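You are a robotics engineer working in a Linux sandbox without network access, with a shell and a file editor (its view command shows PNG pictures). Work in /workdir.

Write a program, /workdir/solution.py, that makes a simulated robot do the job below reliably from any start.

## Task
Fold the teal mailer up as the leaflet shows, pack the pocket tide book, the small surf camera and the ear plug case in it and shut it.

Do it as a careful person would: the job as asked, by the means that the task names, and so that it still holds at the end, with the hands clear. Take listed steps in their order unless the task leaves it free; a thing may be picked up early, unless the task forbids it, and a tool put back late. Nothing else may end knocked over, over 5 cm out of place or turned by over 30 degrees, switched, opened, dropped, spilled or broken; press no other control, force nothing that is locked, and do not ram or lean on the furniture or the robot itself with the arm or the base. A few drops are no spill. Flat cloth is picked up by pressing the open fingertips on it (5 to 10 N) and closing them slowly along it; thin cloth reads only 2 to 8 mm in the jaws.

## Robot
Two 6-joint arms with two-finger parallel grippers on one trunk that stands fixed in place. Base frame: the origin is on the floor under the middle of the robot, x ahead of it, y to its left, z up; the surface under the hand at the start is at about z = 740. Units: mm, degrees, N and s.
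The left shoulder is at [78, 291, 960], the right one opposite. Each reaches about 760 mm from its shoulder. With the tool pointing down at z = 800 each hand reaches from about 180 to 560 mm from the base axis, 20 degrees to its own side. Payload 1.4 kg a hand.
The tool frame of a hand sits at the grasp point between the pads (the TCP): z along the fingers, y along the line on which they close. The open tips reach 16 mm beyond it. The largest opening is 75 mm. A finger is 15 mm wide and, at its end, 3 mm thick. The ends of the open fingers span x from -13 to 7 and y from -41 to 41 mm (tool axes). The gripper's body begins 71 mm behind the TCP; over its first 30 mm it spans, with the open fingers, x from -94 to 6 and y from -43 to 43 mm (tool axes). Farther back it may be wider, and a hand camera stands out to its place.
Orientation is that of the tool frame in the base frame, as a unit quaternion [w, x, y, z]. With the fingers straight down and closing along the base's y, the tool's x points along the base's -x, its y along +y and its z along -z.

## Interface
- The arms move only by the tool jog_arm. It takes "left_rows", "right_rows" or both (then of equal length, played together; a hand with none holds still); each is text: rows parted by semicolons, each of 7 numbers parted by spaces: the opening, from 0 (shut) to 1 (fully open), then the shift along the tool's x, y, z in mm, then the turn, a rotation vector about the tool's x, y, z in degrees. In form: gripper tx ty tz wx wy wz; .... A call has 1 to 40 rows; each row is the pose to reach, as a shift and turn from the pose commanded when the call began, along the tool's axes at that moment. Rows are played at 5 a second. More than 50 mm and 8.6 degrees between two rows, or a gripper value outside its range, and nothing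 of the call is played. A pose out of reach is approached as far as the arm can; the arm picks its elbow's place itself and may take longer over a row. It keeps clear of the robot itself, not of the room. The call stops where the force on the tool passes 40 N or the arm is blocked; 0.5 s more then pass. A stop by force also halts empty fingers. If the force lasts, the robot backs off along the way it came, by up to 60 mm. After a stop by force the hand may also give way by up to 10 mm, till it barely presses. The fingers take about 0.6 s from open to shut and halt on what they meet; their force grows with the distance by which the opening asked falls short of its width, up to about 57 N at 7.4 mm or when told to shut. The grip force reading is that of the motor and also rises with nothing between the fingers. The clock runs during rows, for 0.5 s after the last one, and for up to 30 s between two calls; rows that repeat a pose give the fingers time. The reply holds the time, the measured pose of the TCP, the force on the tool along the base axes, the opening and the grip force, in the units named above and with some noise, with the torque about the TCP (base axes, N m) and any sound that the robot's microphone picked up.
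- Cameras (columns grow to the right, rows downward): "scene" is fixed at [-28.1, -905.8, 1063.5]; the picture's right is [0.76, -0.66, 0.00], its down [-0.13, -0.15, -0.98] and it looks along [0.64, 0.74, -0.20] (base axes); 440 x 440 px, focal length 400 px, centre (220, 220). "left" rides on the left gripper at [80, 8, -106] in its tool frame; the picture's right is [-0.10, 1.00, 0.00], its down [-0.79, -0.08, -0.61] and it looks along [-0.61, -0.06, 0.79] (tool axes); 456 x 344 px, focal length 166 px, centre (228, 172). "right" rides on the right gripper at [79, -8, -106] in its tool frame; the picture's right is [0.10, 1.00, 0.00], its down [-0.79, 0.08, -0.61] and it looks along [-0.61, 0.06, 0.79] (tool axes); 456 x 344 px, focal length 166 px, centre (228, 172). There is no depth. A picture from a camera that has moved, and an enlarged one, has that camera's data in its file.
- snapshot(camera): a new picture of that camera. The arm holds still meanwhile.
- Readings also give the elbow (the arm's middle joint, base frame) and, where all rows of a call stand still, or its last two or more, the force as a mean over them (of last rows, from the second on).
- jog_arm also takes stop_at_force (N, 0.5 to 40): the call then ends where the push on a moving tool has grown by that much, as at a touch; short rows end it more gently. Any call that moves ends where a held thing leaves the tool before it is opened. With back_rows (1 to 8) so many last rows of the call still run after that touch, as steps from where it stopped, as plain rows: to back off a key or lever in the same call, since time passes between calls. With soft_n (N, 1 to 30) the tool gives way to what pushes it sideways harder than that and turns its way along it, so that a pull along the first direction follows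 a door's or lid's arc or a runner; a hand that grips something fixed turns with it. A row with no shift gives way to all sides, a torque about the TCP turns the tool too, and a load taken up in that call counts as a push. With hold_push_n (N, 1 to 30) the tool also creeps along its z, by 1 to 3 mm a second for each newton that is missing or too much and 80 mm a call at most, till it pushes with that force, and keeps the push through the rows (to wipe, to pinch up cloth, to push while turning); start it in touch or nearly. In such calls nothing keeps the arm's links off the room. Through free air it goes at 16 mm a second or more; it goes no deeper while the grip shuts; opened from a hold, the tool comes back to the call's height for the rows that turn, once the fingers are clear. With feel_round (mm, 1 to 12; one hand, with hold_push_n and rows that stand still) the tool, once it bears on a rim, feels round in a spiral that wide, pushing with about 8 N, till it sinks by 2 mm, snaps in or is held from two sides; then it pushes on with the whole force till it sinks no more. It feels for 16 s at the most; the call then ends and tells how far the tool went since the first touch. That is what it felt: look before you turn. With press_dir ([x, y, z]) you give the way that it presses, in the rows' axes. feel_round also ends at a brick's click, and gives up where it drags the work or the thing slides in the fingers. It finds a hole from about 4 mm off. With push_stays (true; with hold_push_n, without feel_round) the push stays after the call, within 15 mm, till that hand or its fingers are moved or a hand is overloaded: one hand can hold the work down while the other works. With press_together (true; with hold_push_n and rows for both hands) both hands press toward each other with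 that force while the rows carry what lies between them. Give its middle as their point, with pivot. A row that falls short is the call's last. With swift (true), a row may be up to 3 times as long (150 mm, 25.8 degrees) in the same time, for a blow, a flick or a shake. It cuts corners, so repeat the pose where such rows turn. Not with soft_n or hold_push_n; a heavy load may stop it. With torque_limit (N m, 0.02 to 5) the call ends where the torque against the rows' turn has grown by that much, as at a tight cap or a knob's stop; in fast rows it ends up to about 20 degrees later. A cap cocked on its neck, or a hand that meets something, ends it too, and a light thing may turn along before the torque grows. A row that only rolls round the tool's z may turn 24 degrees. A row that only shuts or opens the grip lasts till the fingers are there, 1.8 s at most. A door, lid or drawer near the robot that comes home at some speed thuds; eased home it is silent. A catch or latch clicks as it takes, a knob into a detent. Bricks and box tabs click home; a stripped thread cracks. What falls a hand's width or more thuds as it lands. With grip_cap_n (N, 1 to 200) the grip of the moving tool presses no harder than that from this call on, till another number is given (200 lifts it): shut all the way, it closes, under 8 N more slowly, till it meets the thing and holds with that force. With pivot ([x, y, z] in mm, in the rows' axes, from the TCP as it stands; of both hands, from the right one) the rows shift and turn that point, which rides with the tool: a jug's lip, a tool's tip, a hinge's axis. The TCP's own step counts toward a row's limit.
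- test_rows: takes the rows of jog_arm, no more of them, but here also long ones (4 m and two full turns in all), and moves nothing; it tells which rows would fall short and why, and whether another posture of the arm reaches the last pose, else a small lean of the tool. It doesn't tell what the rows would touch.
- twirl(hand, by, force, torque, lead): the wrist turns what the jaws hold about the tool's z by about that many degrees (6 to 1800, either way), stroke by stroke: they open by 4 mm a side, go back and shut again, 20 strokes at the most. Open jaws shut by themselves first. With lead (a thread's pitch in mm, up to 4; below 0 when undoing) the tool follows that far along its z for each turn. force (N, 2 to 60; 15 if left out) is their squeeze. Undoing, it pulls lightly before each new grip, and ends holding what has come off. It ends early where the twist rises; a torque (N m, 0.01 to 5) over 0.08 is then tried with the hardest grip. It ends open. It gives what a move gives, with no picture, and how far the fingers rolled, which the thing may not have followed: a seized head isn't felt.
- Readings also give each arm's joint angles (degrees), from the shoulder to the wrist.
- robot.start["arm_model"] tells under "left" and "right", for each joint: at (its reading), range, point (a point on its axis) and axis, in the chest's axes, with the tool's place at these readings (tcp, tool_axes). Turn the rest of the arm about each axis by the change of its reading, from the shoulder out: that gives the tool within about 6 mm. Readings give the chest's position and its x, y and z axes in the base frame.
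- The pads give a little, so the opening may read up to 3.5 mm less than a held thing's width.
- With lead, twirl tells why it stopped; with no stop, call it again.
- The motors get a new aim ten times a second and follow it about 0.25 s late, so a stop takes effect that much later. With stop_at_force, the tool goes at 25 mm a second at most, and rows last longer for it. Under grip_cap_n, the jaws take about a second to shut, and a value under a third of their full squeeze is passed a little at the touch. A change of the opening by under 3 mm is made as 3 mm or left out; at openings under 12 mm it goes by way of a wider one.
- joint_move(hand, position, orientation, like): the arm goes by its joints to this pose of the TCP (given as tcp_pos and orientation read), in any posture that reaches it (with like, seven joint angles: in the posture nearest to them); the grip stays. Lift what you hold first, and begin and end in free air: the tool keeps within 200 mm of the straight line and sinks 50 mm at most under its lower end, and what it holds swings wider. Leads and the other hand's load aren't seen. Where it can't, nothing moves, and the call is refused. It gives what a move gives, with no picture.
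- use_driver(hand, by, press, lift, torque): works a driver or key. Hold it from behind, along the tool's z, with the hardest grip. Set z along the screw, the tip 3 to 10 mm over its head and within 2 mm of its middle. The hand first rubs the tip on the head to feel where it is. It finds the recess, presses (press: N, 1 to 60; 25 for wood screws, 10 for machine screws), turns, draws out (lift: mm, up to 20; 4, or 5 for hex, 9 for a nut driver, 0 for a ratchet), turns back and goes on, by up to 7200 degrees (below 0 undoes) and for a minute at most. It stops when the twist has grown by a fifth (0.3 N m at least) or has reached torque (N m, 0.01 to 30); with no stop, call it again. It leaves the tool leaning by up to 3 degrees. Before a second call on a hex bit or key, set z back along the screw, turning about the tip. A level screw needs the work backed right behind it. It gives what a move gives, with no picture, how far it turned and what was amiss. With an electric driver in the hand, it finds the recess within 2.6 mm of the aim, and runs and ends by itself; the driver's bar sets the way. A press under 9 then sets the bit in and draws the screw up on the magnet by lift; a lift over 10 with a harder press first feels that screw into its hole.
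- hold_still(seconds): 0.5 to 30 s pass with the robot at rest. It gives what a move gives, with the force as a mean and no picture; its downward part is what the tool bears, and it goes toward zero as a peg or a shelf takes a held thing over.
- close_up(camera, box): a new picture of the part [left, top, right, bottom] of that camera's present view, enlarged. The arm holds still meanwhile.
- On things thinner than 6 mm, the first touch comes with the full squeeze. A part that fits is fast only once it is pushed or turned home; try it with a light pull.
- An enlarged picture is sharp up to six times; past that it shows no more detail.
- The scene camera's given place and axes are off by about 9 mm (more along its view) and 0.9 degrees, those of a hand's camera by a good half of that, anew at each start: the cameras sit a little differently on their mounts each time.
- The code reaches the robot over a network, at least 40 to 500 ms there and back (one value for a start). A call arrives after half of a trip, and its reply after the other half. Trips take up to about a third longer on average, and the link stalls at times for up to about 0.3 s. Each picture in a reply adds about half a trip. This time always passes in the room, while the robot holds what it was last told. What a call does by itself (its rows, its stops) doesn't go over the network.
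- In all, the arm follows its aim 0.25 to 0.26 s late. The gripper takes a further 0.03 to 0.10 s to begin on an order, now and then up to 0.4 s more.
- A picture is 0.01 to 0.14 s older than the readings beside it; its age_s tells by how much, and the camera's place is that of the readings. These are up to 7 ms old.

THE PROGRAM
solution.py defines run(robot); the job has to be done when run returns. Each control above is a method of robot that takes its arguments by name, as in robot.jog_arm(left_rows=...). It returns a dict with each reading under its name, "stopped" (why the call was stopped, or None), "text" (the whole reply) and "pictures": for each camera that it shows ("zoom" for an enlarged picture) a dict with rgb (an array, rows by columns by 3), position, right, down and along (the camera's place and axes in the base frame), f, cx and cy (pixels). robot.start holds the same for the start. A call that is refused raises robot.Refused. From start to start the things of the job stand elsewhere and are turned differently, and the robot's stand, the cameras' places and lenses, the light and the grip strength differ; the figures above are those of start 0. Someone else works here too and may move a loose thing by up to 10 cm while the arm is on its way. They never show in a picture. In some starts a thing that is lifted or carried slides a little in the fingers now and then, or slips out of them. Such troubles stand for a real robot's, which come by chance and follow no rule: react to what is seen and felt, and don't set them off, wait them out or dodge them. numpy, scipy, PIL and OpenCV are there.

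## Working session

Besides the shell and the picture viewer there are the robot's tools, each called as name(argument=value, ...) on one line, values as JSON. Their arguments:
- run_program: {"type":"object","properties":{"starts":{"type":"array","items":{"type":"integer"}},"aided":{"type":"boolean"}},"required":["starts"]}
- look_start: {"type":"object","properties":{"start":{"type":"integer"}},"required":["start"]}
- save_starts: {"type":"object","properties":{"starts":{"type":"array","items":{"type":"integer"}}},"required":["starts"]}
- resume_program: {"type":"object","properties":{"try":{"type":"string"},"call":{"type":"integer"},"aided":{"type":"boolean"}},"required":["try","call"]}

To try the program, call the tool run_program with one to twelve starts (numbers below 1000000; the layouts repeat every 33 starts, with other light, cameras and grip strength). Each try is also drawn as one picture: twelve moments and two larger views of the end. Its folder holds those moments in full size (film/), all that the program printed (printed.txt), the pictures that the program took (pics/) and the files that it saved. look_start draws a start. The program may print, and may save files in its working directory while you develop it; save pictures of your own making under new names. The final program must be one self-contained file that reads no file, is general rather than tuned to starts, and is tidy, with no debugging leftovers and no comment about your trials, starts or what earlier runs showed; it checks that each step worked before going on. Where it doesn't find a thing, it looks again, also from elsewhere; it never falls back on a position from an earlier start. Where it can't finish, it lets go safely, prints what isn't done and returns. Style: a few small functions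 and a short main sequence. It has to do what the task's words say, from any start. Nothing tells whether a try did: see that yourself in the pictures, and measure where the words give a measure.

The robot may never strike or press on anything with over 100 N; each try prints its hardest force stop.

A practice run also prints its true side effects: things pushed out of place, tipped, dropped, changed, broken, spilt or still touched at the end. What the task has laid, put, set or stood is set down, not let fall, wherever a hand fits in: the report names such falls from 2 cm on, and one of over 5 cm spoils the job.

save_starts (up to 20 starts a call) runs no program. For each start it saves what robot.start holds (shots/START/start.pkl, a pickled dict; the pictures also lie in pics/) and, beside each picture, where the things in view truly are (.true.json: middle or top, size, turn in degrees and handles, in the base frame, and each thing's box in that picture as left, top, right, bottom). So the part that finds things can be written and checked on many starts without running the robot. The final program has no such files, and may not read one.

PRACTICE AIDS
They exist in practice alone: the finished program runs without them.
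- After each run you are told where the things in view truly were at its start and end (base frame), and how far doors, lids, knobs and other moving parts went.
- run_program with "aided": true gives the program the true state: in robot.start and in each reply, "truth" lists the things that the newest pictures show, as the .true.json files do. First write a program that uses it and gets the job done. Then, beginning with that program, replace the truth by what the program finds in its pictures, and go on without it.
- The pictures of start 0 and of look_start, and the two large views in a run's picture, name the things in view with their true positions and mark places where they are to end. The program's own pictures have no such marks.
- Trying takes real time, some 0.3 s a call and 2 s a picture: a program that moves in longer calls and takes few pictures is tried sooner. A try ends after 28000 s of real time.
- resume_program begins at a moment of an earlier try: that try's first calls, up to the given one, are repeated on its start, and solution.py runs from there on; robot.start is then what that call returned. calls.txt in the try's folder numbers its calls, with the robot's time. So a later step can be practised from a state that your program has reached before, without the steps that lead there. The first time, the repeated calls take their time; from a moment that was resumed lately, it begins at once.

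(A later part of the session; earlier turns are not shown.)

```bash
cd /workdir/dev; cat fold.py
```

```text
# ---------------------------------------------------------------- folding

class Station:
    """A frame under the middle of the mailer's floor, with its axes about those of the robot."""

    def __init__(self, mailer):
        self.frame = mailer.frame @ pose(turn(-90 * round(mailer["yaw"] / 90) * Z))

    def hand(self, arm, at, lean=0, pitch=0, roll=0, yaw=0):
        return self.frame @ pose(turn(yaw * Z) @ slanted(arm.side, lean, pitch, roll), at)

    def way(self, direction):
        return self.frame[:3, :3] @ direction

    def shifted(self, by):
        other = copy.copy(self)
        other.frame = self.frame @ pose(p=by)
        return other


def raised(T, height):
    return pose(p=height * Z) @ T


def ray(side, angle):
    """The direction of a flap that lay out to this side and is folded up by the angle."""
    return vec(0, side * np.cos(np.radians(angle)), np.sin(np.radians(angle)))


def press(arm, T, force, opening=0):
    """Come down on the board or the table, gently, and push on it."""
    arm.move((raised(T, 10), opening), rest=0)
    play({arm: arm.plan([(T, opening, -2 * Z)], 18) + arm.plan([(T, opening, force * Z), (T, opening, force)], 40)})
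    note('  touch', arm.name, force[2], '%.1f' % (apply(arm.at, [(x, y * (opening / 2 + 2), 0) for x in (-5, 4.5) for y in (1, -1)])[:, 2].min() - TABLE))


def touch(arm, T, force, opening=0, above=60):
    arm.jump(raised(T, above))
    press(arm, T, force, opening)


def lift(arm, height=70):
    arm.move(raised(arm.aim, 10), raised(arm.aim, height), speed=100, rest=0)


def get_under(arm, station, x, edge, opening=30):
    """Push the outer finger against a flat flap's edge, and twist its corner in under it."""
    arm.bearing, push = vec(0, arm.side * opening / 2, 0), station.way(-7.5 * arm.side * Y)

    def pad(y, z, lean=12, pitch=-4, yaw=-6):
        return station.hand(arm, (x, arm.side * y, z), lean, pitch, 0, arm.side * yaw) @ pose(p=-arm.bearing)

    touch(arm, pad(edge + 9, 1), -5 * Z, opening, 40)
    felt = apply(arm.at, arm.bearing)[2] - TABLE
    arm.move((pad(edge, felt - 4), opening, push - 3 * Z), speed=30)
    arm.move(*[(pad(edge, felt - 2, *slant), opening, push + 2 * Z) for slant in ((), (22, 27, 0), (45, 28, 15))], speed=55)
    arm.move((pad(edge - 15, felt + 6, 48, 10, 5), opening, Z), speed=60)


def sweep(arm, station, x, crease, path, opening=0, lean=50, speed=80):
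    """Take the outer finger's end along (angle, radius, force) about a crease."""
    arm.bearing = vec(0, arm.side * opening / 2, 0)
    arm.move(*[(station.hand(arm, (x, arm.side * crease, BOARD / 2) + radius * ray(arm.side, angle), lean) @ pose(p=-arm.bearing),
                opening, station.way(force * ray(arm.side, angle + 90))) for angle, radius, force in path], speed=speed)


def backed(T, distance):
    return T @ pose(p=-distance * Z)


def hold_floor(arm, station, force=14):
    """Press on the floor between the standing walls."""
    T = station.hand(arm, (-10, arm.side * 12, 4), 16, 25)
    arm.jump(station.hand(arm, (-70, arm.side * 190, 150), 22, 25))
    arm.move((raised(T, 100), 0), (raised(T, 40), 0), speed=160, rest=0)
    press(arm, T, -force * Z)


def break_front(arm, holder, station):
    """Hold the front wall down and lift the rest of the blank, so that the wall then stands off the table."""
    touch(holder, station.hand(holder, (0, -72, 4), 58), vec(0, 1, -15))
    get_under(arm, station, 0, 279)
    sweep(arm, station, 0, -54, [(a, 313, 1) for a in range(8, 57, 4)], 30, speed=100)
    arm.wait(2)
    sweep(arm, station, 0, -54, [(a, 313, 0) for a in (48, 40, 32, 24)], 30, speed=100)
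    lift(holder)
    sweep(arm, station, 0, -54, [(16, 313, 0), (8, 315, 0), (4, 322, 0), (4, 360, 0)], 30)
    lift(arm)
    park(holder)


def fold_back(arm, holder, station, angle):
    """Raise the lid and with it the back wall, and bend that far enough past square that it stays up."""
    touch(holder, station.hand(holder, (0, -25, 4), 58), vec(0, 1, -15))
    if angle < 12:
        get_under(arm, station, 0, 279)
        sweep(arm, station, 0, 54, [(a, 205, 1.5) for a in range(10, 51, 5)], 30)
        sweep(arm, station, 0, 54, [(35, 207, 0), (20, 210, 0), (12, 250, 0)], 30)
    else:
        arm.jump(station.hand(arm, (0, 310, 90), 50))
    sweep(arm, station, 0, 54, [(12, 250, 0), (12, 250, 0), (10, 200, 0)])
    sweep(arm, station, 0, 54, [(a, 200, 1.5) for a in range(20, 81, 10)] + [(80, 150, 2), (80, 100, 3), (85, 55, 4)]
          + [(a, 52, 5) for a in range(95, 166, 10)])
    arm.wait(10)
    sweep(arm, station, 0, 54, [(a, 52, 0) for a in (150, 120, 90, 60)] + [(45, 150, 0)])
    lift(holder)
    park(arm)


def fold_front(arm, holder, station, depth):
    """Raise the front wall in the same way, while the other hand reaches over the lid to hold the floor."""
    over = [station.hand(holder, (-110, 170, 255), 0, 25), station.hand(holder, (-110, -10, 255), 0, 25),
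            station.hand(holder, (-90, -10, 120), 0, 22), station.hand(holder, (-45, 9, 64), 0, 22)]
    holder.jump(over[0])
    holder.move((over[1], 0), *over[2:], speed=160)
    press(holder, station.hand(holder, (-45, 15, 4), 3, 22), vec(0, -2.5, -13))
    arm.jump(station.hand(arm, (30, -170, 70), 50))
    sweep(arm, station, 30, 54, [(6, 100, 0), (5, 80, 0)])
    sweep(arm, station, 30, 54, [(7, 60, 0), (12, 52, 1)], speed=30)
    sweep(arm, station, 30, 54, [(a, 50, 4) for a in range(20, 101, 10)])
    sweep(arm, station, 30, 54, [(a, a / 5 + 30, 5) for a in (110, 120, 130, 140)], 0, 60, 35)
    down = station.way(vec(0, 2, -6))
    arm.move((arm.aim, 0, down))        # from here on the push itself holds the mailer down
    holder.move(raised(holder.aim, 10), *over[:1:-1], speed=80)
    arm.move((pose(p=station.way(vec(0, 7, -depth))) @ arm.aim, 0, down), speed=20)
    arm.wait(10)
    sweep(arm, station, 30, 54, [(a, 56, 0) for a in (140, 120, 90, 60)] + [(45, 120, 0)], 0, 60)
    park(arm)
    holder.move(*over[1::-1], speed=160)


def set_mailer(arm, mailer, goal):
    """Take the front wall between the jaws, set it upright and bring the mailer to the goal."""
    held = pose(turn((90 - 90 * arm.side) * Z) @ slanted(arm.side, 0, 10), (-25 * arm.side, -55, 38))
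    grip = mailer.frame @ held
    arm.jump(raised(grip, 215) @ pose(turn(-12 * Y)))
    arm.move((raised(grip, 60), 50), speed=160, rest=0)
    arm.move((grip, 50), speed=80)
    arm.move((grip, 0), rest=3)
    arm.move(*[between(mailer.frame, goal, share) @ held for share in np.linspace(0, 1, 10)], rest=3)
    arm.move((arm.at, 30), rest=2)
    arm.move(raised(arm.aim, 70), pose(slanted(arm.side, 20, 20), apply(goal, (-150 * arm.side, -90, 170))), rest=0)


def fold_ear(arm, station, end, peak):
    """Push an ear of the front (end -1) or back (end 1) wall in, far enough past square that it stays."""
    def at(angle, force):
        c, s = np.cos(np.radians(angle)), np.sin(np.radians(angle))
        along, push = vec(-end * s, arm.side * c, 0), vec(-end * c, -arm.side * s, 0)
        late = np.clip((angle - 95) / 60, 0, 1)
        slant = (60 - 10 * late, 10, 0, 45 * late * arm.side) if end > 0 else (60, np.clip(angle / 6, 0, 14))
        root = vec(end * 54, arm.side * 87.4, np.interp(angle, (0, 90, 150), (21, 30, 24)))
        radius = np.interp(angle, (0, 80, 120), (29, 32 - 2.5 * end, 35))
        return station.hand(arm, root + radius * along - 5 * push, *slant), 0, station.way(force * push)

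    arm.bearing = np.zeros(3)
    start = station.hand(arm, (96 if end > 0 else -86, arm.side * 118, 24), 60, 14 if end > 0 else 0)
    arm.jump(raised(backed(start, 70), 30))
    arm.move((backed(start, 50), 0), start, rest=0)
    arm.move(*[at(angle, 1.5) for angle in range(-10, 91, 20)], speed=55)
    if np.linalg.norm((arm.at - arm.aim)[:3, 3]) < 11:      # else the finger is caught, and would overturn the wall
        arm.move(*[at(angle, 2) for angle in np.linspace(100, peak, 6)], speed=80)
        arm.wait(8)
        arm.move(at(140, 0), at(115, 0), speed=110, rest=0)
    arm.move(at(90, 0), at(65, 0), backed(at(65, 0)[0], 60), speed=110, rest=0)


def release_floor(arm, station):
    lift(arm, 100)
    arm.move(station.hand(arm, (-70, arm.side * 190, 150), 22, 25), speed=200, rest=0)


def erect(arm, station, end):
    """Push the front (end -1) or back (end 1) wall upright from outside."""
    def at(x):
        return station.hand(arm, (end * x, arm.side * 76, 45), 63, (x - 73) / 3 if end > 0 else 18)

    start = at(115 if end > 0 else 88)
    arm.jump(raised(backed(start, 90), 20))
    arm.move((backed(start, 70), 0), start, rest=0)
    arm.move((at(56), 0, station.way(-1.5 * end * X)), speed=50, rest=15)
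    arm.move(start, backed(start, 90), rest=0)


def raise_side(arm, station):
    """Fold an outer side wall up against the ears."""
    get_under(arm, station, 0, 222.5)
    sweep(arm, station, 0, 90.7, [(a, 118, 1.5) for a in range(15, 91, 5)], 30, 54)
    sweep(arm, station, 0, 90.7, [(a, 120, 0) for a in (70, 50, 35)] + [(25, 130, 0), (20, 175, 0)], 30, 54, 120)


def roll_wall(arm, station):
    """Push a raised side wall upright and fold its inner half over till it points into the box."""
    side = arm.side

    def pushing(centre, radius, angle, force, lean, pitch=25, opening=0, x=-8):
        at = vec(x, side * centre[0], centre[1]) + radius * ray(side, angle)
        T = station.hand(arm, at, lean, pitch) @ pose(p=side * opening / 2 * Y)
        return T, opening, station.way(force * ray(side, angle + 90))

    arm.bearing = np.zeros(3)
    arm.jump(pushing((90.7, 1.4), 190, 25, 0, 50, 10)[0])
    arm.move(pushing((90.7, 1.4), 170, 18, 0, 50, 8), pushing((90.7, 1.4), 110, 20, 0, 50, 8), rest=0)
    arm.move(*[pushing((90.7, 1.4), 110, a, 1.5, 50, min(a / 2.5, 25)) for a in range(30, 91, 10)], speed=80)
    arm.bearing = vec(0, side * 15, 0)
    arm.move(*[pushing((90.7, 64.5), 46, a, 2.5, 50 - (a - 90) / 3, 25 + (a - 90) / 3, min(a - 80, 66), -8 + 0.6 * (a - 90))
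               for a in range(100, 151, 10)], speed=60)
    arm.move(*[pushing((88, 66), 44, a, 3, 22, 45, 66, 28) for a in range(160, 181, 10)], speed=60)


def lock_wall(arm, station):
    """Close the jaws round a side wall, and press on its top with the palm till the tabs click into the floor."""
    def jaws(inner, opening, z, force, lean=0):
        T = station.hand(arm, (30, arm.side * inner, z), lean, 45) @ pose(p=arm.side * opening / 2 * Y)
        return T, opening, -force * Z

    arm.move(jaws(44, 62, 60, 3, 10), jaws(45, 54, 52, 3), speed=40)
    arm.move(jaws(47, 50, 40, 3), jaws(54, 42, 32, 3), speed=30)
    arm.move(jaws(63, 32, 28, 2), jaws(72, 21, 26, 1), speed=20)
    arm.bearing, clicks = vec(4, 0, -80), arm.clicks
    arm.move(jaws(87.4, 0, 23, 0), speed=20, rest=5, grip_cap_n=200)
    station = station.shifted(0.7 * station.way(Y) @ (arm.at - arm.aim)[:3, 3] * Y)
    for tries in range(5):
        arm.move(jaws(75, 18, 24, 1), speed=20, rest=3, grip_cap_n=200)
        for end in ((-1, 1), (1, -1))[tries % 2] if tries > 1 else ():      # an ear is in the way where its wall leans out
            erect(arm.other, station.shifted(8 * X), end)
        arm.move(jaws(87.4, 0, 22, 0), speed=20, rest=5, grip_cap_n=200)
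        if not 5 < arm.width < 15:
            raise Trouble("the wall is not between the jaws")
        arm.move(jaws(87.4, 0, 22, 0), rest=2, grip_cap_n=7)
        arm.move(jaws(87.4, 0, 15, 8), jaws(87.4, 0, 14, 23), speed=18, rest=4, may_stop=True)
        arm.move(jaws(87.4, 0, 16, 2), speed=40)
        if arm.clicks >= clicks + (2 if tries < 2 else 1):
            arm.move((arm.at, 30), rest=3, grip_cap_n=200)
            arm.bearing = np.zeros(3)
            lift(arm, 80)
            return True
```

```bash
cd /workdir/dev; cat main.py
```

```text
# ---------------------------------------------------------------- the job

class Job:
    """The arms and what is known of the things on the table."""

    def __init__(self, robot):
        self.robot, self.arms = robot, both_arms(robot)
        self.mailer, self.edge, self.wood, self.places, self.views = None, None, None, dict.fromkeys(SIZES), []
        self.coming, self.height, self.from_side, self.tries = {}, 0, False, 0

    def expect(self, angles, height=0, from_side=False):
        """Note which creases the step at hand changes, to what, and how to look at them; give the frame to work in."""
        self.coming, self.height, self.from_side = angles, height, from_side
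        return Station(self.mailer)

    def enough(self, angle):
        """The angle that a fold must have; a little less will do after two tries."""
        return angle - 5 * (self.tries > 1)

    def see(self):
        """Look at the mailer with both hands' cameras, and measure its place and the creases at hand."""
        views = self.views = []
        for arm in self.arms:
            park(arm.other)
            arm.jump(viewpoint(arm, self.mailer, self.height))
            views.append(look(arm, UPPER if self.coming or self.mailer["back"] > 45 else WHOLE))
            if self.from_side:
                arm.jump(raised(side_point(arm, self.mailer), 80), 0.5)
                arm.move(side_point(arm, self.mailer), rest=5)
                views.append(look(arm, UPPER))
                arm.move(raised(arm.aim, 80), rest=0)
        park(self.arms[1])
        self.mailer = compare(self, views, fit_mailer(views, self.mailer, self.coming))
        return self.mailer

    def withdraw(self):
        """Set down what is carried, let go and bring both hands clear, whatever stops a single move."""
        for arm in 2 * sorted(self.arms, key=lambda arm: (arm.taken_at is not None, -arm.at[2, 2])):
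            self.attempt(arm.relax)
            for _ in range(4):
                if arm.taken_at is not None and arm.width > 30:
                    self.attempt(put_back, arm)
            arm.taken_at = None
            if arm.at[2, 3] < TABLE + 225:
                opening = min(arm.width + 14, 75) if arm.width > 1.5 else 0
                self.attempt(arm.move, (arm.at, opening), rest=3, grip_cap_n=200)
                for back, up in ((12, 0), (28, 40), (20, 60)):
                    self.attempt(arm.move, (raised(backed(arm.at, back), up), opening), speed=60, rest=0)
            self.attempt(park, arm)

    def attempt(self, action, *details, **options):
        """What an action gives, or None where it ran into trouble."""
        try:
            return action(*details, **options)
        except Exception as trouble:
            note("TROUBLE", getattr(action, "__name__", ""), trouble if isinstance(trouble, (Trouble, self.robot.Refused)) else __import__("traceback").format_exc()[-600:])

    def achieve(self, what, step, *details):
        """Repeat a step, from a safe state, till it tells that it worked."""
        self.coming, self.height, self.from_side = {}, 0, False
        for self.tries in range(5):
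            worked = self.attempt(step, self, *details)
            if worked:
                return note("OK", what, "t%.0f" % _LAST["t"])
            note("AGAIN", what)
            if worked is None:
                self.withdraw()
                if self.mailer:
                    self.attempt(self.see)
        raise Trouble(what)


def look_round(job):
    job.mailer, views = survey(job.arms)
    job.wood = wood_colour(views)
    job.edge = table_edge(views, job.wood)
    job.places = {name: spot(name, views, job.edge, job.wood) for name in SIZES}
    surveyed(job)
    return True


def find(job, name, packing=False):
    """The arm for a thing, and its grasp as seen from just above it (None where it cannot be had so)."""
    place, job.places[name], empty = job.places[name], None, []
    mailer = vec(job.mailer["x"], job.mailer["y"], 175 if job.mailer["back"] > 45 else 0)       # the hand would hit it
    for _ in range(8):
        if place is None or np.linalg.norm(place[:2] - mailer[:2]) < mailer[2]:
            place = spot(name, [view for arm in job.arms for view in overview(arm)], job.edge, job.wood, [mailer] + empty)
            if place is None:
                empty = []
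                continue
        arm = job.arms[0 if place[1] > 40 else 1]
        park(arm.other)
        if arm.width < 70:
            arm.move((arm.aim, 75), rest=3)
        view = job.attempt(hover, arm, place)
        before, place = place, view and locate(name, view, place, job.wood)
        if place is None:
            empty.append((*before[:2], 40))
        elif np.linalg.norm(place[:2] - before[:2]) < 25:
            item_truth(job, name, place)
            job.places[name] = place
            return arm, *grasp(arm, name, place, packing)
    raise Trouble(f"the {name} was not found")


def waiting_place(job, arm, name):
    """A free place at the side, from which the thing can be packed later."""
    others = [place[:2] for other, place in job.places.items() if other != name and place is not None]
    x = max(job.edge + 90, 345)
    for place in [(x + ahead, aside) for aside in ((560, 650) if arm.side > 0 else (-340, -420)) for ahead in (0, 100)]:
        if all(np.linalg.norm(vec(*place) - other) > 92 for other in others):
            return vec(*place, 90 if name == "camera" else 0)
    raise Trouble(f"there is no room for the {name}")


def set_aside(job, name, anyway=False):
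    """Take a thing out of the space that folding needs."""
    if not anyway and job.places[name] is not None and not -315 < job.places[name][1] < 535:
        return True
    arm, T, width = find(job, name)
    if T is None:
        raise Trouble(f"the {name} is out of reach")
    goal, place = waiting_place(job, arm, name), job.places[name]
    hand = np.degrees(np.arctan2(T[1, 1], T[0, 1])) - 90
    job.places[name] = None
    take(arm, name, T, width)
    down = on_table(*goal[:2], (90 if width == 40 else 0) - hand) @ inv(on_table(*place[:2], 0)) @ T
    arm.move(raised(T, 30), raised(down, 30), speed=150)
    set_down(arm, down)
    job.places[name] = goal
    park(arm)
    return True


def bring_blank(job):
    """Slide the flat blank, stroke by stroke, to where it is folded, lid to the left."""
    ahead = max(job.edge - 248, 0)
    goal, turning = vec(400 + ahead, 80 - 0.6 * ahead, 0), vec(405 + ahead, 135 - ahead, 0)
    for _ in range(6):
        mailer = job.see()
        place = vec(mailer["x"], mailer["y"], wrap(mailer["yaw"]))
        if np.all(np.abs(place - goal) < (18, 25, 8)):
            return True
        corners, places = stroke(job.arms, place, goal if abs(place[2]) < 30 else turning, job.edge)
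        if corners is None:
            return np.all(np.abs(place - goal) < (40, 70, 20))
        note("stroke", place, places[-1])
        slide(job.arms, corners, places, job.edge)
        job.mailer = Mailer(*places[-1])
    return False


def loosen_front(job):
    if job.mailer["front"] < 11:
        break_front(*job.arms, job.expect({"front": 18}))
    return job.see()["front"] >= 11


def raise_back(job):
    if job.mailer["back"] < 78:
        fold_back(*job.arms, job.expect({"back": 86}), job.mailer["back"])
        job.mailer = job.mailer.but({("back ear", 1): -15, ("back ear", -1): -15})
    return job.see()["back"] >= 78


def raise_front(job):
    if job.mailer["front"] < job.enough(80):
        fold_front(*job.arms[::-1], job.expect({"front": 86, "back": 84}), 13 + 3 * job.tries)
    return job.see()["front"] >= job.enough(80)


def face_front(job):
    """See to it that the mailer stands in its working place, with its front wall toward the robot."""
    goal = Mailer(max(job.edge + 112, 432), 95, -90)

    def in_place():
        ahead, aside = (job.mailer.frame - goal.frame)[:2, 3]
        return -20 < ahead < 45 and abs(aside) < 30 and abs(wrap(job.mailer["yaw"] + 90)) < 7

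    if not in_place():
        job.expect({})
        set_mailer(job.arms[0], job.mailer, goal.frame)
        job.mailer = job.mailer.but({name: goal[name] for name in ("x", "y", "yaw")})
        job.see()
    return in_place()


def facing(job, step, *details):
    return face_front(job) and step(job, *details)


def fold_ears(job, arm):
    """Fold the two ears on the arm's side in, and set the walls upright again."""
    ears = [("front ear", -arm.side), ("back ear", -arm.side)]
    station = job.expect({**dict.fromkeys(ears, 90), "front": 84, "back": 88}, from_side=True)
    hold_floor(arm.other, station)
    for end, ear in zip((-1, 1), ears):
        if job.mailer[ear] < job.enough(87):
            fold_ear(arm, station, end, 155 + 4 * end + 3 * job.tries)
    erect(arm, station, 1)
    erect(arm, station, -1)
    park(arm)
    release_floor(arm.other, station)
    mailer = job.see()
    return min(mailer[ear] for ear in ears) >= job.enough(87) and min(mailer["front"], mailer["back"]) >= job.enough(80)


def raise_outer(job, arm):
    """Fold a side wall up; where that has tipped the back wall over, set that upright again."""
    outer = ("outer", -arm.side)
    station = job.expect({outer: 33, "back": 87})
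    hold_floor(arm.other, station)
    if job.mailer[outer] < 20:
        raise_side(arm, station)
    else:
        erect(arm, station.shifted(2 * X), 1)
    park(arm)
    release_floor(arm.other, station)
    mailer = job.see()
    return mailer[outer] >= 20 and mailer["back"] >= job.enough(83)


def roll_inner(job, arm):
    """Fold a side wall's inner half down over the ears, till its tabs hold it."""
    wall = [(part, -arm.side) for part in ("outer", "top", "inner")]
    station = job.expect({**dict.fromkeys(wall, 90), "back": 89})
    if job.mailer[wall[0]] < 84:
        hold_floor(arm.other, station)
        roll_wall(arm, station)
        release_floor(arm.other, station)
        if not job.attempt(lock_wall, arm, station):
            hold_floor(arm.other, station)      # a loose wall clings to the jaws
            arm.move((arm.at, 75), rest=3, grip_cap_n=200)
            raise Trouble("the tabs did not click")
        job.mailer = job.mailer.but({"front": 89})
        if job.see()[wall[0]] < 84:
            return False
    job.mailer = job.mailer.but(dict.fromkeys(wall + [(ear, -arm.side) for ear in ("front ear", "back ear")], 90))
    return True


def pack(job, name):
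    if not (job.tries and lies_in(name, job.arms[0], Station(job.mailer), job.wood)):
        arm, T, width = find(job, name, packing=True)
        if T is None:
            set_aside(job, name, anyway=True)
            return False
        job.places[name] = None
        take(arm, name, T, width)
        stow(arm, Station(job.mailer), name)
    found = lies_in(name, job.arms[0], Station(job.see()), job.wood)
    for each in SIZES if name == "camera" else (): item_truth(job, each, None)
    return found


def bend_tuck(job):
    station = job.expect({"lid": 0, "tuck": 78}, 130)
    if job.mailer["tuck"] < job.enough(68):
        hold_wall(job.arms[0], station)
        fold_tuck(job.arms[1], station, 138 + 4 * job.tries)
        park(job.arms[1])
        release_wall(job.arms[0])
    return job.see()["tuck"] >= job.enough(68)


def bend_wing(job, arm):
    wing = ("wing", -arm.side)
    station = job.expect({"lid": 0, "tuck": job.mailer["tuck"], wing: 95}, 130)
    if job.mailer[wing] < job.enough(86):
        hold_wall(arm.other, station)
        fold_wing(arm, station, 156 + 5 * job.tries)
        park(arm)
        release_wall(arm.other)
    return job.see()[wing] >= job.enough(86)


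def shut(job):
    """Shut the lid, and see that it stays down once the hands have left it."""
    home = shut_lid(job.arms[1], job.expect({"lid": 90, "tuck": 90}, from_side=True), job.mailer["lid"], job.mailer["tuck"])
    mailer = job.see()
    ajar, down = (cover(job.views, mailer.but({"lid": lid, "tuck": 180 - lid})) for lid in (82, 90))
    return home and mailer["lid"] > 86 and ajar < down + 200


def steps(job):
    left, right = job.arms
    yield "finding the mailer", look_round
    for name in sorted(SIZES, key=lambda name: 0 if job.places[name] is None else -abs(job.places[name][1])):
        yield f"setting the {name} aside", set_aside, name
    yield "placing the blank", bring_blank
    yield "loosening the front wall", loosen_front
    yield "raising the back wall", raise_back
    yield "raising the front wall", raise_front
    yield "turning the mailer", face_front
    for what, step, arms in (("ears", fold_ears, (left, right)), ("outer wall", raise_outer, (right, left)), ("inner wall", roll_inner, (left, right))):
        for arm in arms:
            yield f"folding the {arm.name} {what}", facing, step, arm
    for name in SIZES:
        yield f"packing the {name}", facing, pack, name
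    yield "folding the tuck flap", facing, bend_tuck
    for arm in (right, left):
        yield f"folding the lid's {arm.name} wing", facing, bend_wing, arm
    yield "shutting the lid", shut


def run(robot):
    job = Job(robot)
    try:
        for step in staged(job, steps(job)):
            job.achieve(*step)
    except Trouble as trouble:
        job.withdraw()
        print(f"Not done: {trouble}, and the steps after it.")
```

```bash
cd /workdir/dev; cat lid.py aid.py; cat off.py | head -80
```

```text
# ---------------------------------------------------------------- the lid

HINGE = vec(54.8, 0, 64.4)      # of the lid, in a station's frame


def forward_by(angle):
    """The direction of a flap that stood upright and is folded toward the front by the angle."""
    return turn(-angle * Y) @ Z


def hold_wall(arm, station, force=12):
    """Grip the side wall near its front end and press the mailer down by it."""
    T = station.hand(arm, (-28, arm.side * 87.4, 39), 0, 53)
    arm.jump(raised(T, 70))
    arm.move((raised(T, 45), 34), rest=0)
    arm.move((T, 34), (T, 0), speed=60, rest=3)
    arm.move((T, 0, -force * Z), speed=30)


def release_wall(arm):
    arm.move(raised(arm.aim, 0), speed=40, rest=0)
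    arm.move((arm.aim, 34), rest=2)
    lift(arm)


def fold_tuck(arm, station, peak):
    """Take the tuck flap from the side and turn it as far as the wrist rolls; the outer finger then bends it on."""
    def at(angle, opening=0, gap=0, force=0 * Z, out=0):
        crease = station.frame @ pose(turn(-angle * Y), HINGE + 104.7 * Z)
        behind = turn(max(angle - 106, 0) * Y)
        place = vec(0, arm.side * (52 + out), 42 + max(angle - 106, 0) / 8) - gap / 2 * behind @ X
        return crease @ pose(behind @ slanted(arm.side, 91 - out / 7, 0, 90), place), opening + gap, station.way(force)

    arm.jump(at(0, out=130)[0])
    arm.move(at(0, 40, out=110), at(0, 40), rest=0)
    arm.move(at(0), rest=3)
    arm.move(*[at(angle, force=1.5 * X) for angle in np.linspace(10, 106, 9)], speed=100)
    arm.follow(*[at(angle, 0, 22, 3 * forward_by(205)) for angle in np.linspace(110, peak, 4)], limit=2)
    arm.wait(8)
    arm.move(at(125, 0, 22), at(106, 0, 22), at(90, 30), at(78, 36), at(78, 36, out=110), speed=100, rest=0)


def fold_wing(arm, station, peak):
    def at(angle, force):
        c, s = np.cos(np.radians(angle)), np.sin(np.radians(angle))
        along, push = vec(-s, arm.side * c, 0), vec(-c, -arm.side * s, 0)
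        late = np.clip((angle - 85) / 60, 0, 1)
        slant = (62 - 4 * late, 4 + 6 * late, 0, 45 * late * arm.side)
        root = vec(HINGE[0] - 1.5 * force * c, arm.side * 79.6, 116 - angle / 20)
        return station.hand(arm, root + 40 * along - 5 * push, *slant), 0, station.way(force * push)

    start = station.hand(arm, (HINGE[0] + 30, arm.side * 120, 116), 62, 4)
    arm.jump(raised(backed(start, 70), 10))
    arm.move((backed(start, 50), 0), start, at(-5, 0), rest=0)
    arm.follow(*[at(angle, 2.5) for angle in np.linspace(10, peak, 8)], speed=80)
    arm.wait(8)
    arm.move(*[at(angle, 0) for angle in (140, 115, 90, 65)], backed(at(65, 0)[0], 60), speed=110, rest=0)


def press_lid(arm, station, *way):
    """Take the fingers' ends along (angle of the lid, push) on the lid's outer face."""
    arm.move(*[(station.hand(arm, HINGE + 78 * forward_by(lid) + 2 * forward_by(lid - 90) + 45 * arm.side * Y, 50), 0,
                station.way(push * forward_by(lid + 90))) for lid, push in way], speed=45)


def lead_tuck(arm, station, lid, tuck):
    """Pinch lid and tuck flap together and lead the flap in behind the front wall, while the other hand steadies the mailer."""
    def pinching(lid, tuck, pitch, clear, force):
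        front = HINGE + 104.7 * forward_by(lid) + 43 * forward_by(lid + tuck) + 2 * forward_by(lid + tuck - 90) + 15 * arm.side * Y
        out, across = forward_by(lid - 90), forward_by(pitch - 90)
        opening = min((clear + 1.5 - (front - HINGE) @ out) / (across @ out), 72)
        return station.frame @ pose(turn(-pitch * Y) @ slanted(arm.side, 20, 0, 90), front + opening / 2 * across), opening, station.way(force)

    def carry(*angles):
        for angle in angles:
            arm.move(pinching(angle, 116, angle - 15, 0, 2.9 * forward_by(angle + 90) - (2 - angle / 50) * forward_by(angle)), speed=50)

    other, upright = arm.other, lid < 25
    on_wall = station.hand(other, (-25, other.side * 80, 71), 68)
    if upright:
        touch(other, on_wall, -8 * Z, above=40)
    first, opening, _ = pinching(lid, min(tuck, 88) - 15, max(lid - 35, 8), 20, 0 * Z)
    arm.jump(raised(first, 30))
    arm.move((raised(first, 25), opening), first, rest=0)
    lid = min(lid, 40)
    arm.move(*[pinching(lid, angle, max(lid - behind, pitch), clear, force * forward_by(192)) for angle, behind, pitch, clear, force in (
        (85, 35, 4, 10, 0.5), (98, 28, 0, 4, 1.5), (110, 22, -4, 1, 2), (116, 17, -8, 0, 2))], speed=50)
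    if upright:
        carry(*np.linspace(lid + 10, 37, 3))
        other.move(raised(on_wall, 10), backed(raised(on_wall, 25), 60), speed=80, rest=0)
    carry(49, 61)
    other.jump(station.hand(other, (20, 150 * other.side, 175), 50), 0.5)
    press_lid(other, station, (40, 0), (50, 0), (60, 3), (67, 3.5))
    arm.move((backed(arm.at, 6), arm.opening + 8), speed=40, rest=2)
    arm.move(raised(backed(arm.aim, 15), 5), raised(backed(arm.aim, 70), 20), speed=60)


def shut_lid(arm, station, lid, tuck):
    """Press the lid home, once its flap is in; tell whether it went all the way down."""
    if lid < 60:
        lead_tuck(arm.other, station, lid, tuck)
    else:
        arm.jump(station.hand(arm, (20, 150 * arm.side, 175), 50), 0.5)
        press_lid(arm, station, (40, 0), (50, 0), (62, 1))
    press_lid(arm, station, (78, 4), (91, 5), (91, 9))
    arm.wait(20)
    home = arm.at[2, 3] < TABLE + 74
    lift(arm)
    return home
import builtins, pickle
np.set_printoptions(precision=1, suppress=True, linewidth=200)
_LOG = open('log.txt', 'w')
_LAST = {'calls': 0}
def note(*a, **k):
    builtins.print(*a, **k, file=_LOG); _LOG.flush()
def truth(r):
    t = r.get('truth', [])
    t = t['things'] if isinstance(t, dict) else t
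    _LAST.setdefault('things', {}).update({x['name']: x for x in t})
    return {x['name'].replace('teal mailer ', '').replace('teal ', ''): x for x in t}
NAMES = {'front wall': 'front', 'back wall': 'back', 'lid': 'lid', 'tuck flap': 'tuck'}
for _w, _s in (('right', 1), ('left', -1)):
    for _a, _b in (('front ear', 'front ear'), ('back ear', 'back ear'), ('lid wing', 'wing'), ('outer wall', 'outer'), ('wall top', 'top'), ('inner wall', 'inner')):
        NAMES[_w + ' ' + _a] = (_b, _s)
def short(n): return n[:2] if isinstance(n, str) else ('R' if n[1] > 0 else 'L') + ''.join(w[0] for w in n[0].split())
def true_state(r):
    T = truth(r); s = _LAST.setdefault('state', {}); s.update({NAMES[n]: t['now'] for n, t in T.items() if n in NAMES})
    if 'mailer' in T: s.update(x=T['mailer']['centre'][0], y=T['mailer']['centre'][1], yaw=T['mailer']['yaw'])
    return s
def watch(reply, arms):
    _LAST['reply'] = reply; _LAST['t'] = reply['time_s']
    if not _LAST.get('on'): return
    s = _LAST.get('dot', '') + 't%.0f' % reply['time_s']
    for a in arms:
        s += ' %s%s e%s F%s w%.0f' % (a.name[0], a.at[:3, 3].round(1), (a.at - a.aim)[:3, 3].round(1), np.round(reply[a.name + '_wrist_force']), a.width) + ('(%.1f g%.0f)' % (a.width, reply[a.name + '_gripper_force']) if 4 < a.width < 12 else '')
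    if len(arms) == 1 and np.linalg.norm(arms[0].other.force) > 5: s += ' H%s' % np.round(reply[arms[0].other.name + '_wrist_force'])
    T = truth(reply)
    if 'mailer' in T:
        m = T['mailer']; now = vec(*m['centre'][:2], m['yaw'], m['tilt'])
        if np.abs(now - _LAST.get('m', 0)).max() > 1.5: _LAST['m'] = now; s += ' M(%.0f %.0f %.0f t%d)' % tuple(now)
    seen = _LAST.setdefault('seen', {})
    for n in NAMES:
        if n in T and abs(T[n]['now'] - seen.get(n, 0)) > 1.5:
            seen[n] = T[n]['now']; s += ' %s%.0f' % (short(NAMES[n]), seen[n])
    for l in reply['text'].split('\n'):
        if not l.startswith(('left_', 'right_', 'time', 'chest', 'truth', 'stops so far')) and 'joints allow' not in l and l.strip(): s += ' |' + l[:400]
    note(s)
def refresh(robot):
    r = _LAST['reply'] = robot.snapshot(camera='scene'); _LAST['on'] = True
    return r
def save_state(arms, mailer):
    pickle.dump(([(a.errors, a.lens) for a in arms], mailer.state), open('state.pkl', 'wb'))

def boot(robot, path):
    arms = both_arms(robot)
    cal, state = pickle.load(open(path, 'rb'))[:2]
    for a, (e, l) in zip(arms, cal):
        a.errors, a.lens = e, l; a.aim = a.at
    _LAST['on'] = True
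    return arms, Mailer(0, 0, 0).but(state)


def gauge(robot, mailer):
    t = true_state(refresh(robot))
    return mailer.frame @ inv(on_table(t['x'], t['y'], t['yaw']))
def aided(G, robot=None):
    t = true_state(refresh(robot) if robot else _LAST['reply'])
    M = G @ on_table(t['x'], t['y'], t['yaw'])
    return Mailer(0, 0, 0).but({**t, 'x': M[0, 3], 'y': M[1, 3], 'yaw': yaw_of(M)})
def boot18(robot):
    arms, m0 = boot(robot, '/workdir/runs/014_start18/state.pkl')
    G = m0.frame @ inv(on_table(433, 79, 175))
    return arms, G, aided(G, robot)
ITEM_NAMES = {'book': 'pocket tide book', 'camera': 'small surf camera', 'case': 'ear plug case'}
def true_item(G, robot, name):
    truth(refresh(robot)); t = _LAST['things'][ITEM_NAMES[name]]
    M = G @ on_table(*t['centre'][:2], t['yaw'])
    return vec(M[0, 3], M[1, 3], yaw_of(M))


def guarded(f):
    def run(robot):
        try: f(robot)
        except Exception as e:
            import traceback
            note(traceback.format_exc()[-700:]); builtins.print('ERR', repr(e)[:200])
        pickle.dump(list(_LAST.get('things', {}).values()), open('things.pkl', 'wb'))
    return run


def quiet(f, *a, **k):
    before = dict(_LAST.get('seen', {})); note('.>', f.__name__); _LAST['dot'] = '.'
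    try: return f(*a, **k)
    finally:
        _LAST['dot'] = ''
        note(f.__name__, 't%.0f' % _LAST['reply']['time_s'], _LAST.get('m'), ' '.join('%s%.0f' % (short(NAMES[n]), v) for n, v in _LAST.get('seen', {}).items() if abs(v - before.get(n, 0)) > 1.5))
def aim_camera(arm, eye, target, up=Z):
    along = unit(target - eye); right = unit(np.cross(along, up)) ; right = -right
    return pose(np.array([right, np.cross(along, right), along]).T, eye) @ inv(arm.lens)
def zoom(arm, point, half=40):
    v = look(arm); u = v.pixels(point)
    arm.robot.close_up(camera=arm.name, box=[int(u[0] - half), int(u[1] - half * .75), int(u[0] + half), int(u[1] + half * .75)])
def angles(robot, *names, tag='', cams=('scene',)):
    s = {}
    for cam in cams:
        T = truth(robot.snapshot(camera=cam)); s.update({short(NAMES[n]): T[n]['now'] for n in NAMES if n in T})
    note(tag, ' '.join('%s%.1f' % (n, v) for n, v in s.items() if n in names))



CONFIG = dict(truth=False, resume=None, until=None)
_VIEWS = []
def keep(view, reply):
    _LAST['reply'] = reply; true_state(reply)
    view.n = len(_VIEWS); cv2.imwrite('v%03d.png' % view.n, (np.nan_to_num(view.rgb)[..., ::-1].clip(1, 255) * ~np.isnan(view.rgb)).astype(np.uint8))
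    _VIEWS.append(dict(at=view.at, f=view.f, centre=view.centre, arm=view.arm.name, q=view.q))
def true_mailer():
    t = _LAST['state']; M = _LAST['G'] @ on_table(t['x'], t['y'], t['yaw'])
    return Mailer(0, 0, 0).but({**t, 'x': M[0, 3], 'y': M[1, 3], 'yaw': yaw_of(M)})
def record(**k):
    _LAST.setdefault('records', []).append(k); pickle.dump((_VIEWS, _LAST['records']), open('data.pkl', 'wb'))
def surveyed(job):
    t = _LAST.get('state')
    if t and 'x' in t: _LAST['G'] = job.mailer.frame @ inv(on_table(t['x'], t['y'], t['yaw']))
    _LAST['on'] = True; _LAST['dot'] = '.'
    note('edge', job.edge, 'wood', job.wood, 'spots', *[None if p is None else p - (apply(_LAST['G'], _LAST['things'][ITEM_NAMES[n]]['centre'])[:2] if 'G' in _LAST and ITEM_NAMES[n] in _LAST['things'] else 0) for n, p in job.places.items()])
def compare(job, views, fit):
    guess, creases = job.mailer.but(job.coming), list(job.coming)
    t = true_mailer() if 'G' in _LAST else None
    record(kind='mailer', views=[v.n for v in views], told=[v.arm.camera(v.q) for v in views], guess=guess.state, before=job.mailer.state, coming=job.coming, creases=creases, fit=fit.state, true=t and t.state)
    if t is None:
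        note(' see (%.0f %.0f %.0f)' % (fit['x'], fit['y'], fit['yaw']), *['%s%.0f' % (short(n), fit[n]) for n in creases]); return fit
    note(' see (%.0f %.0f %.0f) err(%.0f %.0f %.0f)' % (t['x'], t['y'], t['yaw'], fit['x'] - t['x'], fit['y'] - t['y'], wrap(fit['yaw'] - t['yaw'])), *['%s%.0f/%.0f' % (short(n), t[n], fit[n]) for n in creases])
    return t if CONFIG['truth'] else fit
def item_truth(job, name, place):
    t = _LAST['things'].get(ITEM_NAMES[name])
    if not t or 'G' not in _LAST: return
    p = apply(_LAST['G'], t['centre']); yaw = t['yaw'] + yaw_of(_LAST['G'])
    if place is None: return note('  in box', apply(inv(Station(true_mailer()).frame), p), t['yaw'], t['tilt'])
    record(kind='item', name=name, views=[len(_VIEWS) - 1], true=vec(*p[:2], yaw), fit=place, wood=job.wood)
    note('  err', place[:2] - p[:2], '%.0f' % (wrap(2 * (place[2] - yaw)) / 2))
def staged(job, steps):
    """skips to a saved stage on resume, saves the state before each stage, ends early"""
    start = 0
    if CONFIG['resume']:
        d, start = CONFIG['resume']; st = pickle.load(open('/workdir/runs/%s/stage%02d.pkl' % (d, start), 'rb'))
        start += int(d[:3]) < 81 and start > 5
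        for a, c in zip(job.arms, st['cal']): a.errors, a.lens, a.stated = c; a.aim = a.at
        job.mailer, job.edge, job.wood, job.places = Mailer(0, 0, 0).but(st['mailer']), st['edge'], st['wood'], st['places']
        _LAST.update(st['last']); _LAST['reply'] = job.robot.start
    for k, step in enumerate(steps):
        if k < start: continue
        if CONFIG['until'] and step[0].startswith(CONFIG['until']): return
        if k:
            pickle.dump(dict(cal=[(a.errors, a.lens, a.stated) for a in job.arms], mailer=job.mailer.state, edge=job.edge, wood=job.wood, places=job.places,
                             last={n: v for n, v in _LAST.items() if n not in ('reply', 'records')}), open('stage%02d.pkl' % k, 'wb'))
            note('.stage', k, _LAST['reply'].get('time_s', _LAST['t'] + 0.35))
        yield step
"""offline helpers: fake arms, clearance of hand vs mailer, drawing"""
import sys
src=''.join(open('/workdir/dev/'+f).read() for f in ('core.py','model.py','vis.py','survey.py','fold.py','slide.py','items.py','lid.py'))
exec(src)
np.set_printoptions(precision=1, suppress=True, linewidth=200)
def note(*a): pass
def watch(*a): pass
class FakeRobot:
    start={s+k:v for s,y in (('left',150),('right',-150)) for k,v in (('_orientation',[0,0,1,0]),('_tcp_pos',[300,y,950]),('_grip_width',75))}
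def fake(): return both_arms(FakeRobot())
def hand_parts(opening):
    parts=[]
    prof=[(0,-5,2.5),(30,-32,8),(45,-46,14),(60,-68,20),(78,-92,26)]
    for s in (1,-1):
        for (z0,x0,t0),(z1,x1,t1) in zip(prof,prof[1:]):
            parts.append(np.array([(x,s*(opening/2+y),-z) for z,xx,t in ((z0,x0,t0),(z1,x1,t1)) for x in (4.5,xx) for y in (0,min(t,max(43-opening/2,5+t/3)))]))
    parts.append(np.array([(x,y,-z) for z in (80,190) for x in (4,-96) for y in (-43,43)],float))
    parts.append(np.array([(x,y,-z) for z in (105,150) for x in (4,100) for y in (-25,25)],float))
    return parts
def cloud(opening):
    out=[];lab=[]
    for i,p in enumerate(hand_parts(opening)):
        n=9 if i<8 else 15
        g=np.linspace(0,1,n); a,b,c=[v.ravel()[:,None] for v in np.meshgrid(g,g,g,indexing='ij')]
        keep=((a%1==0)|(b%1==0)|(c%1==0)).ravel()
        P=p.reshape(2,2,2,3); q=0
        for u in (0,1):
            for v in (0,1):
                for w in (0,1): q=q+P[u,v,w]*(a if u else 1-a)*(b if v else 1-b)*(c if w else 1-c)
        out.append(q[keep])
    return np.concatenate(out)
def dist_poly(P,shape):
    s=shape[:,:2]; e=np.roll(s,-1,0)-s; d=P[:,None,:2]-s
    cr=e[:,0]*d[...,1]-e[:,1]*d[...,0]; ins=np.all(cr>=0,1)|np.all(cr<=0,1)
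    t=np.clip((d*e).sum(-1)/(e*e).sum(-1),0,1); dd=np.linalg.norm(d-t[...,None]*e,axis=-1).min(1)
    return np.hypot(np.where(ins,0,dd),P[:,2]-1.4)-1.4
def sname(n): return n[:2] if isinstance(n,str) else ('R' if n[1]>0 else 'L')+''.join(w[0] for w in n[0].split())
def clear(T,opening,m,lim=12,skip=8):
    C=cloud(opening); C=C[C[:,2]<-skip]; P=apply(T,C); out=[]
    for name,A in m.poses().items():
        d=dist_poly(apply(inv(A),P),PANELS[name][3]); i=d.argmin()
        if d[i]<lim: out.append('%s%.0f@%.0f'%(sname(name),d[i],-C[i,2]))
    z=P[:,2].min()-TABLE
    if z<lim: out.append('table%.0f'%z)
    return ' '.join(out)
def draw(path,scenes,scale=0.9):
    rows=[]
    for m,hands in scenes:
        c=m.frame[:3,3]+(0,0,80); ims=[]
        for ax in (np.array([[0,-1,0],[-1,0,0]]),np.array([[0,-1,0],[0,0,-1]]),np.array([[1,0,0],[0,0,-1]])):
            im=np.full((400,500,3),255,np.uint8); f=lambda p:np.round(((p-c)@ax.T)*scale+(250,230 if ax[1,2] else 200)).astype(np.int32)
            for s in m.shapes().values(): cv2.polylines(im,[f(s)],True,(140,140,0),1,cv2.LINE_AA)
            for T,o in hands:
                for p in hand_parts(o): cv2.polylines(im,[cv2.convexHull(f(apply(T,p)))],True,(0,0,200),1,cv2.LINE_AA)
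            ims.append(im)
        rows.append(np.hstack(ims))
    cv2.imwrite(path,np.vstack(rows))
class Dry:
    """records way points instead of moving"""
    def __init__(self): self.start=FakeRobot.start; self.log=[]
    def hold_still(self,**k): return {}
def dry():
    rob=Dry(); arms=both_arms(rob)
    def plan(self,way,speed):
        for p in way:
            T,o,f=(tuple(p)+(None,None))[:3] if isinstance(p,tuple) else (p,None,None)
            self.opening=self.opening if o is None else o; T=self.within(T); self.aim=T; self.q=self.joints(T); rob.log.append((self,T,self.opening))
        return []
    Arm.plan=plan; Arm.jump=lambda self,T: plan(self,[T],0)
    globals()['play']=lambda *a,**k: {}; globals()['look']=lambda *a: None
    return rob,arms
def report(rob,m,skip=(),lim=8):
    for arm,T,o in rob.log:
        c=' '.join(w for w in clear(T,o,m,lim).split() if not any(w.startswith(k) and not w[len(k)].isalpha() for k in skip))
        if c or not arm.reaches(T): print(arm.name[0],(T[:3,3]-m.frame[:3,3]).round(),o,c,'' if arm.reaches(T) else 'UNREACH')
    rob.log.clear()
```

```bash
cd /workdir/dev; cat sg.sh rs.sh; ./sg.sh 114_start30 9 13 2>/dev/null | head -120; ls ../runs | tail -12
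```

```text
#!/bin/sh
# sg.sh RUN from to [pattern]: the log lines of these stages in which something changed
d=$(ls -d /workdir/runs/$1* | head -1)
awk -v a=$2 -v b=$3 '/^.stage/{on=($2>=a&&$2<=b)} on' $d/log.txt | grep -E "${4:-stage| (fr|ba|li|tu|[RL][a-z]+)-?[0-9]|M\(|see|AGAIN|TROUBLE|heard|stopped|share|in box}" | sed -E 's/ +/ /g; s/\.[0-9]*//g; s/\[ /[/g; s/ \]/]/g; s/ H\[[^]]*\]//g' | cut -c1-${W:-140}
#!/bin/sh
# rs.sh RUN -> stage numbers with their call numbers
d=$(ls -d /workdir/runs/$(printf %03d $1)_* | head -1); [ -n "$2" ] && d=$(ls -d /workdir/runs/$(printf %03d $1)_start$2)
python3 - $d <<'P'
import sys,re
d=sys.argv[1]; calls=[(int(l.split()[0]),float(l.split()[1])) for l in open(d+'/calls.txt') if l[0].isdigit()]
out=[]
for l in open(d+'/log.txt'):
    if l.startswith('.stage'):
        k,t=l.split()[1:]; out.append('%s:%d'%(k,min(calls,key=lambda c:abs(c[1]-float(t)))[0]))
print(d.split('/')[-1],*out)
P
stage 11 800
t823 r[437 -96 770] e[2 22 20] F[2 -2 1] w30 Ro8 Rt7 Ri7
t825 r[434 -103 760] e[0 0 2] F[-3 0 1] w30 Ro6 Rt4 Ri4
t830 r[434 16 872] e[-1 4 0] F[-3 -2 1] w30 ba72 Rw20 Ro88 Rt6 Ri5
t833 r[430 -152 810] e[-1 0 -2] F[-2 -0 1] w30 Ro35 Rt0 Ri0
t838 l[429 105 842] e[1 -0 -1] F[0 1 -2] w0 M(449 98 -90 t0)
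 see (439 95 -91) err(1 -2 -0) Ro35/33 ba72/71
AGAIN folding the right outer wall
t874 r[493 14 784] e[-1 -0 -0] F[-3 -0 2] w0 ba91
t879 r[271 -377 975] e[1 2 0] F[2 -0 1] w0 Ro39
 see (439 95 -91) err(2 -2 -0) Ro35/37 ba90/89
stage 12 896
t920 l[442 285 762] e[-4 -19 12] F[1 3 3] w30 Lo6 Lt7 Li7
t923 l[444 288 760] e[0 -2 1] F[-4 -2 1] w30 Lt4 Li4
t928 l[440 172 871] e[-1 -2 -0] F[3 2 1] w30 ba86 Lo88 Lt7 Li6
t930 l[444 340 809] e[-0 1 -3] F[-4 -3 1] w30 Lt0 Li0
t933 l[269 380 975] e[-0 0 -0] F[3 1 1] w30 Lo35
 see (440 94 -91) err(1 -1 -0) Lo0/34 ba86/85
stage 13 952
t973 l[431 180 852] e[-2 -2 1] F[2 2 -1] w0 Lo90 Lt7 Li6
t976 l[455 162 803] e[-14 -8 -8] F[-0 1 4] w66 Lfe95 Lt67 Li11
t978 l[461 166 787] e[-8 -0 -6] F[1 -0 4] w66 Lfe93 Lt87 Li14
t980 r[430 79 841] e[0 -1 -2] F[1 2 -2] w0 Lt89
t982 r[364 -99 891] e[-2 -2 1] F[4 4 0] w0 Li12
t984 l[470 158 789] e[-1 -5 -2] F[-1 1 4] w54 Lt86 Li27
t986 l[466 165 765] e[-5 -0 -6] F[1 -1 3] w42 Lfe91 Lbe93 Lt92 Li53
t988 l[467 170 762] e[-4 -3 -3] F[-1 -1 4] w21 M(449 93 -91 t0) Lbe89 Lt88 Li77
t990 l[472 174 764] e[0 -4 1] F[-1 -2 5] w8(8 g35) M(454 90 -91 t2) Lt70 Li110
t991 l[467 174 757] e[-4 1 -6] F[-2 1 0] w18 M(454 92 -90 t0)
t993 l[469 177 758] e[-2 1 -3] F[1 -0 1] w8(8 g54) M(455 94 -91 t1)
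t998 l[463 177 746] e[-8 1 -7] F[-3 1 24] w9(9 g4) fr88 ba88 Lt90 Li90 |heard: click, click
t1002 l[470 177 754] e[0 0 0] F[-0 -2 -1] w30 M(452 101 -93 t0)
 see (442 98 -94) err(-2 -1 -1) Lo90/91 Lt89/-6 Li90/95 ba88/87
110_start28
111_start29
111_start30
111_start31
111_start32
111_start66
111_start67
111_start69
111_start71
112_start29
113_start29
114_start30
```

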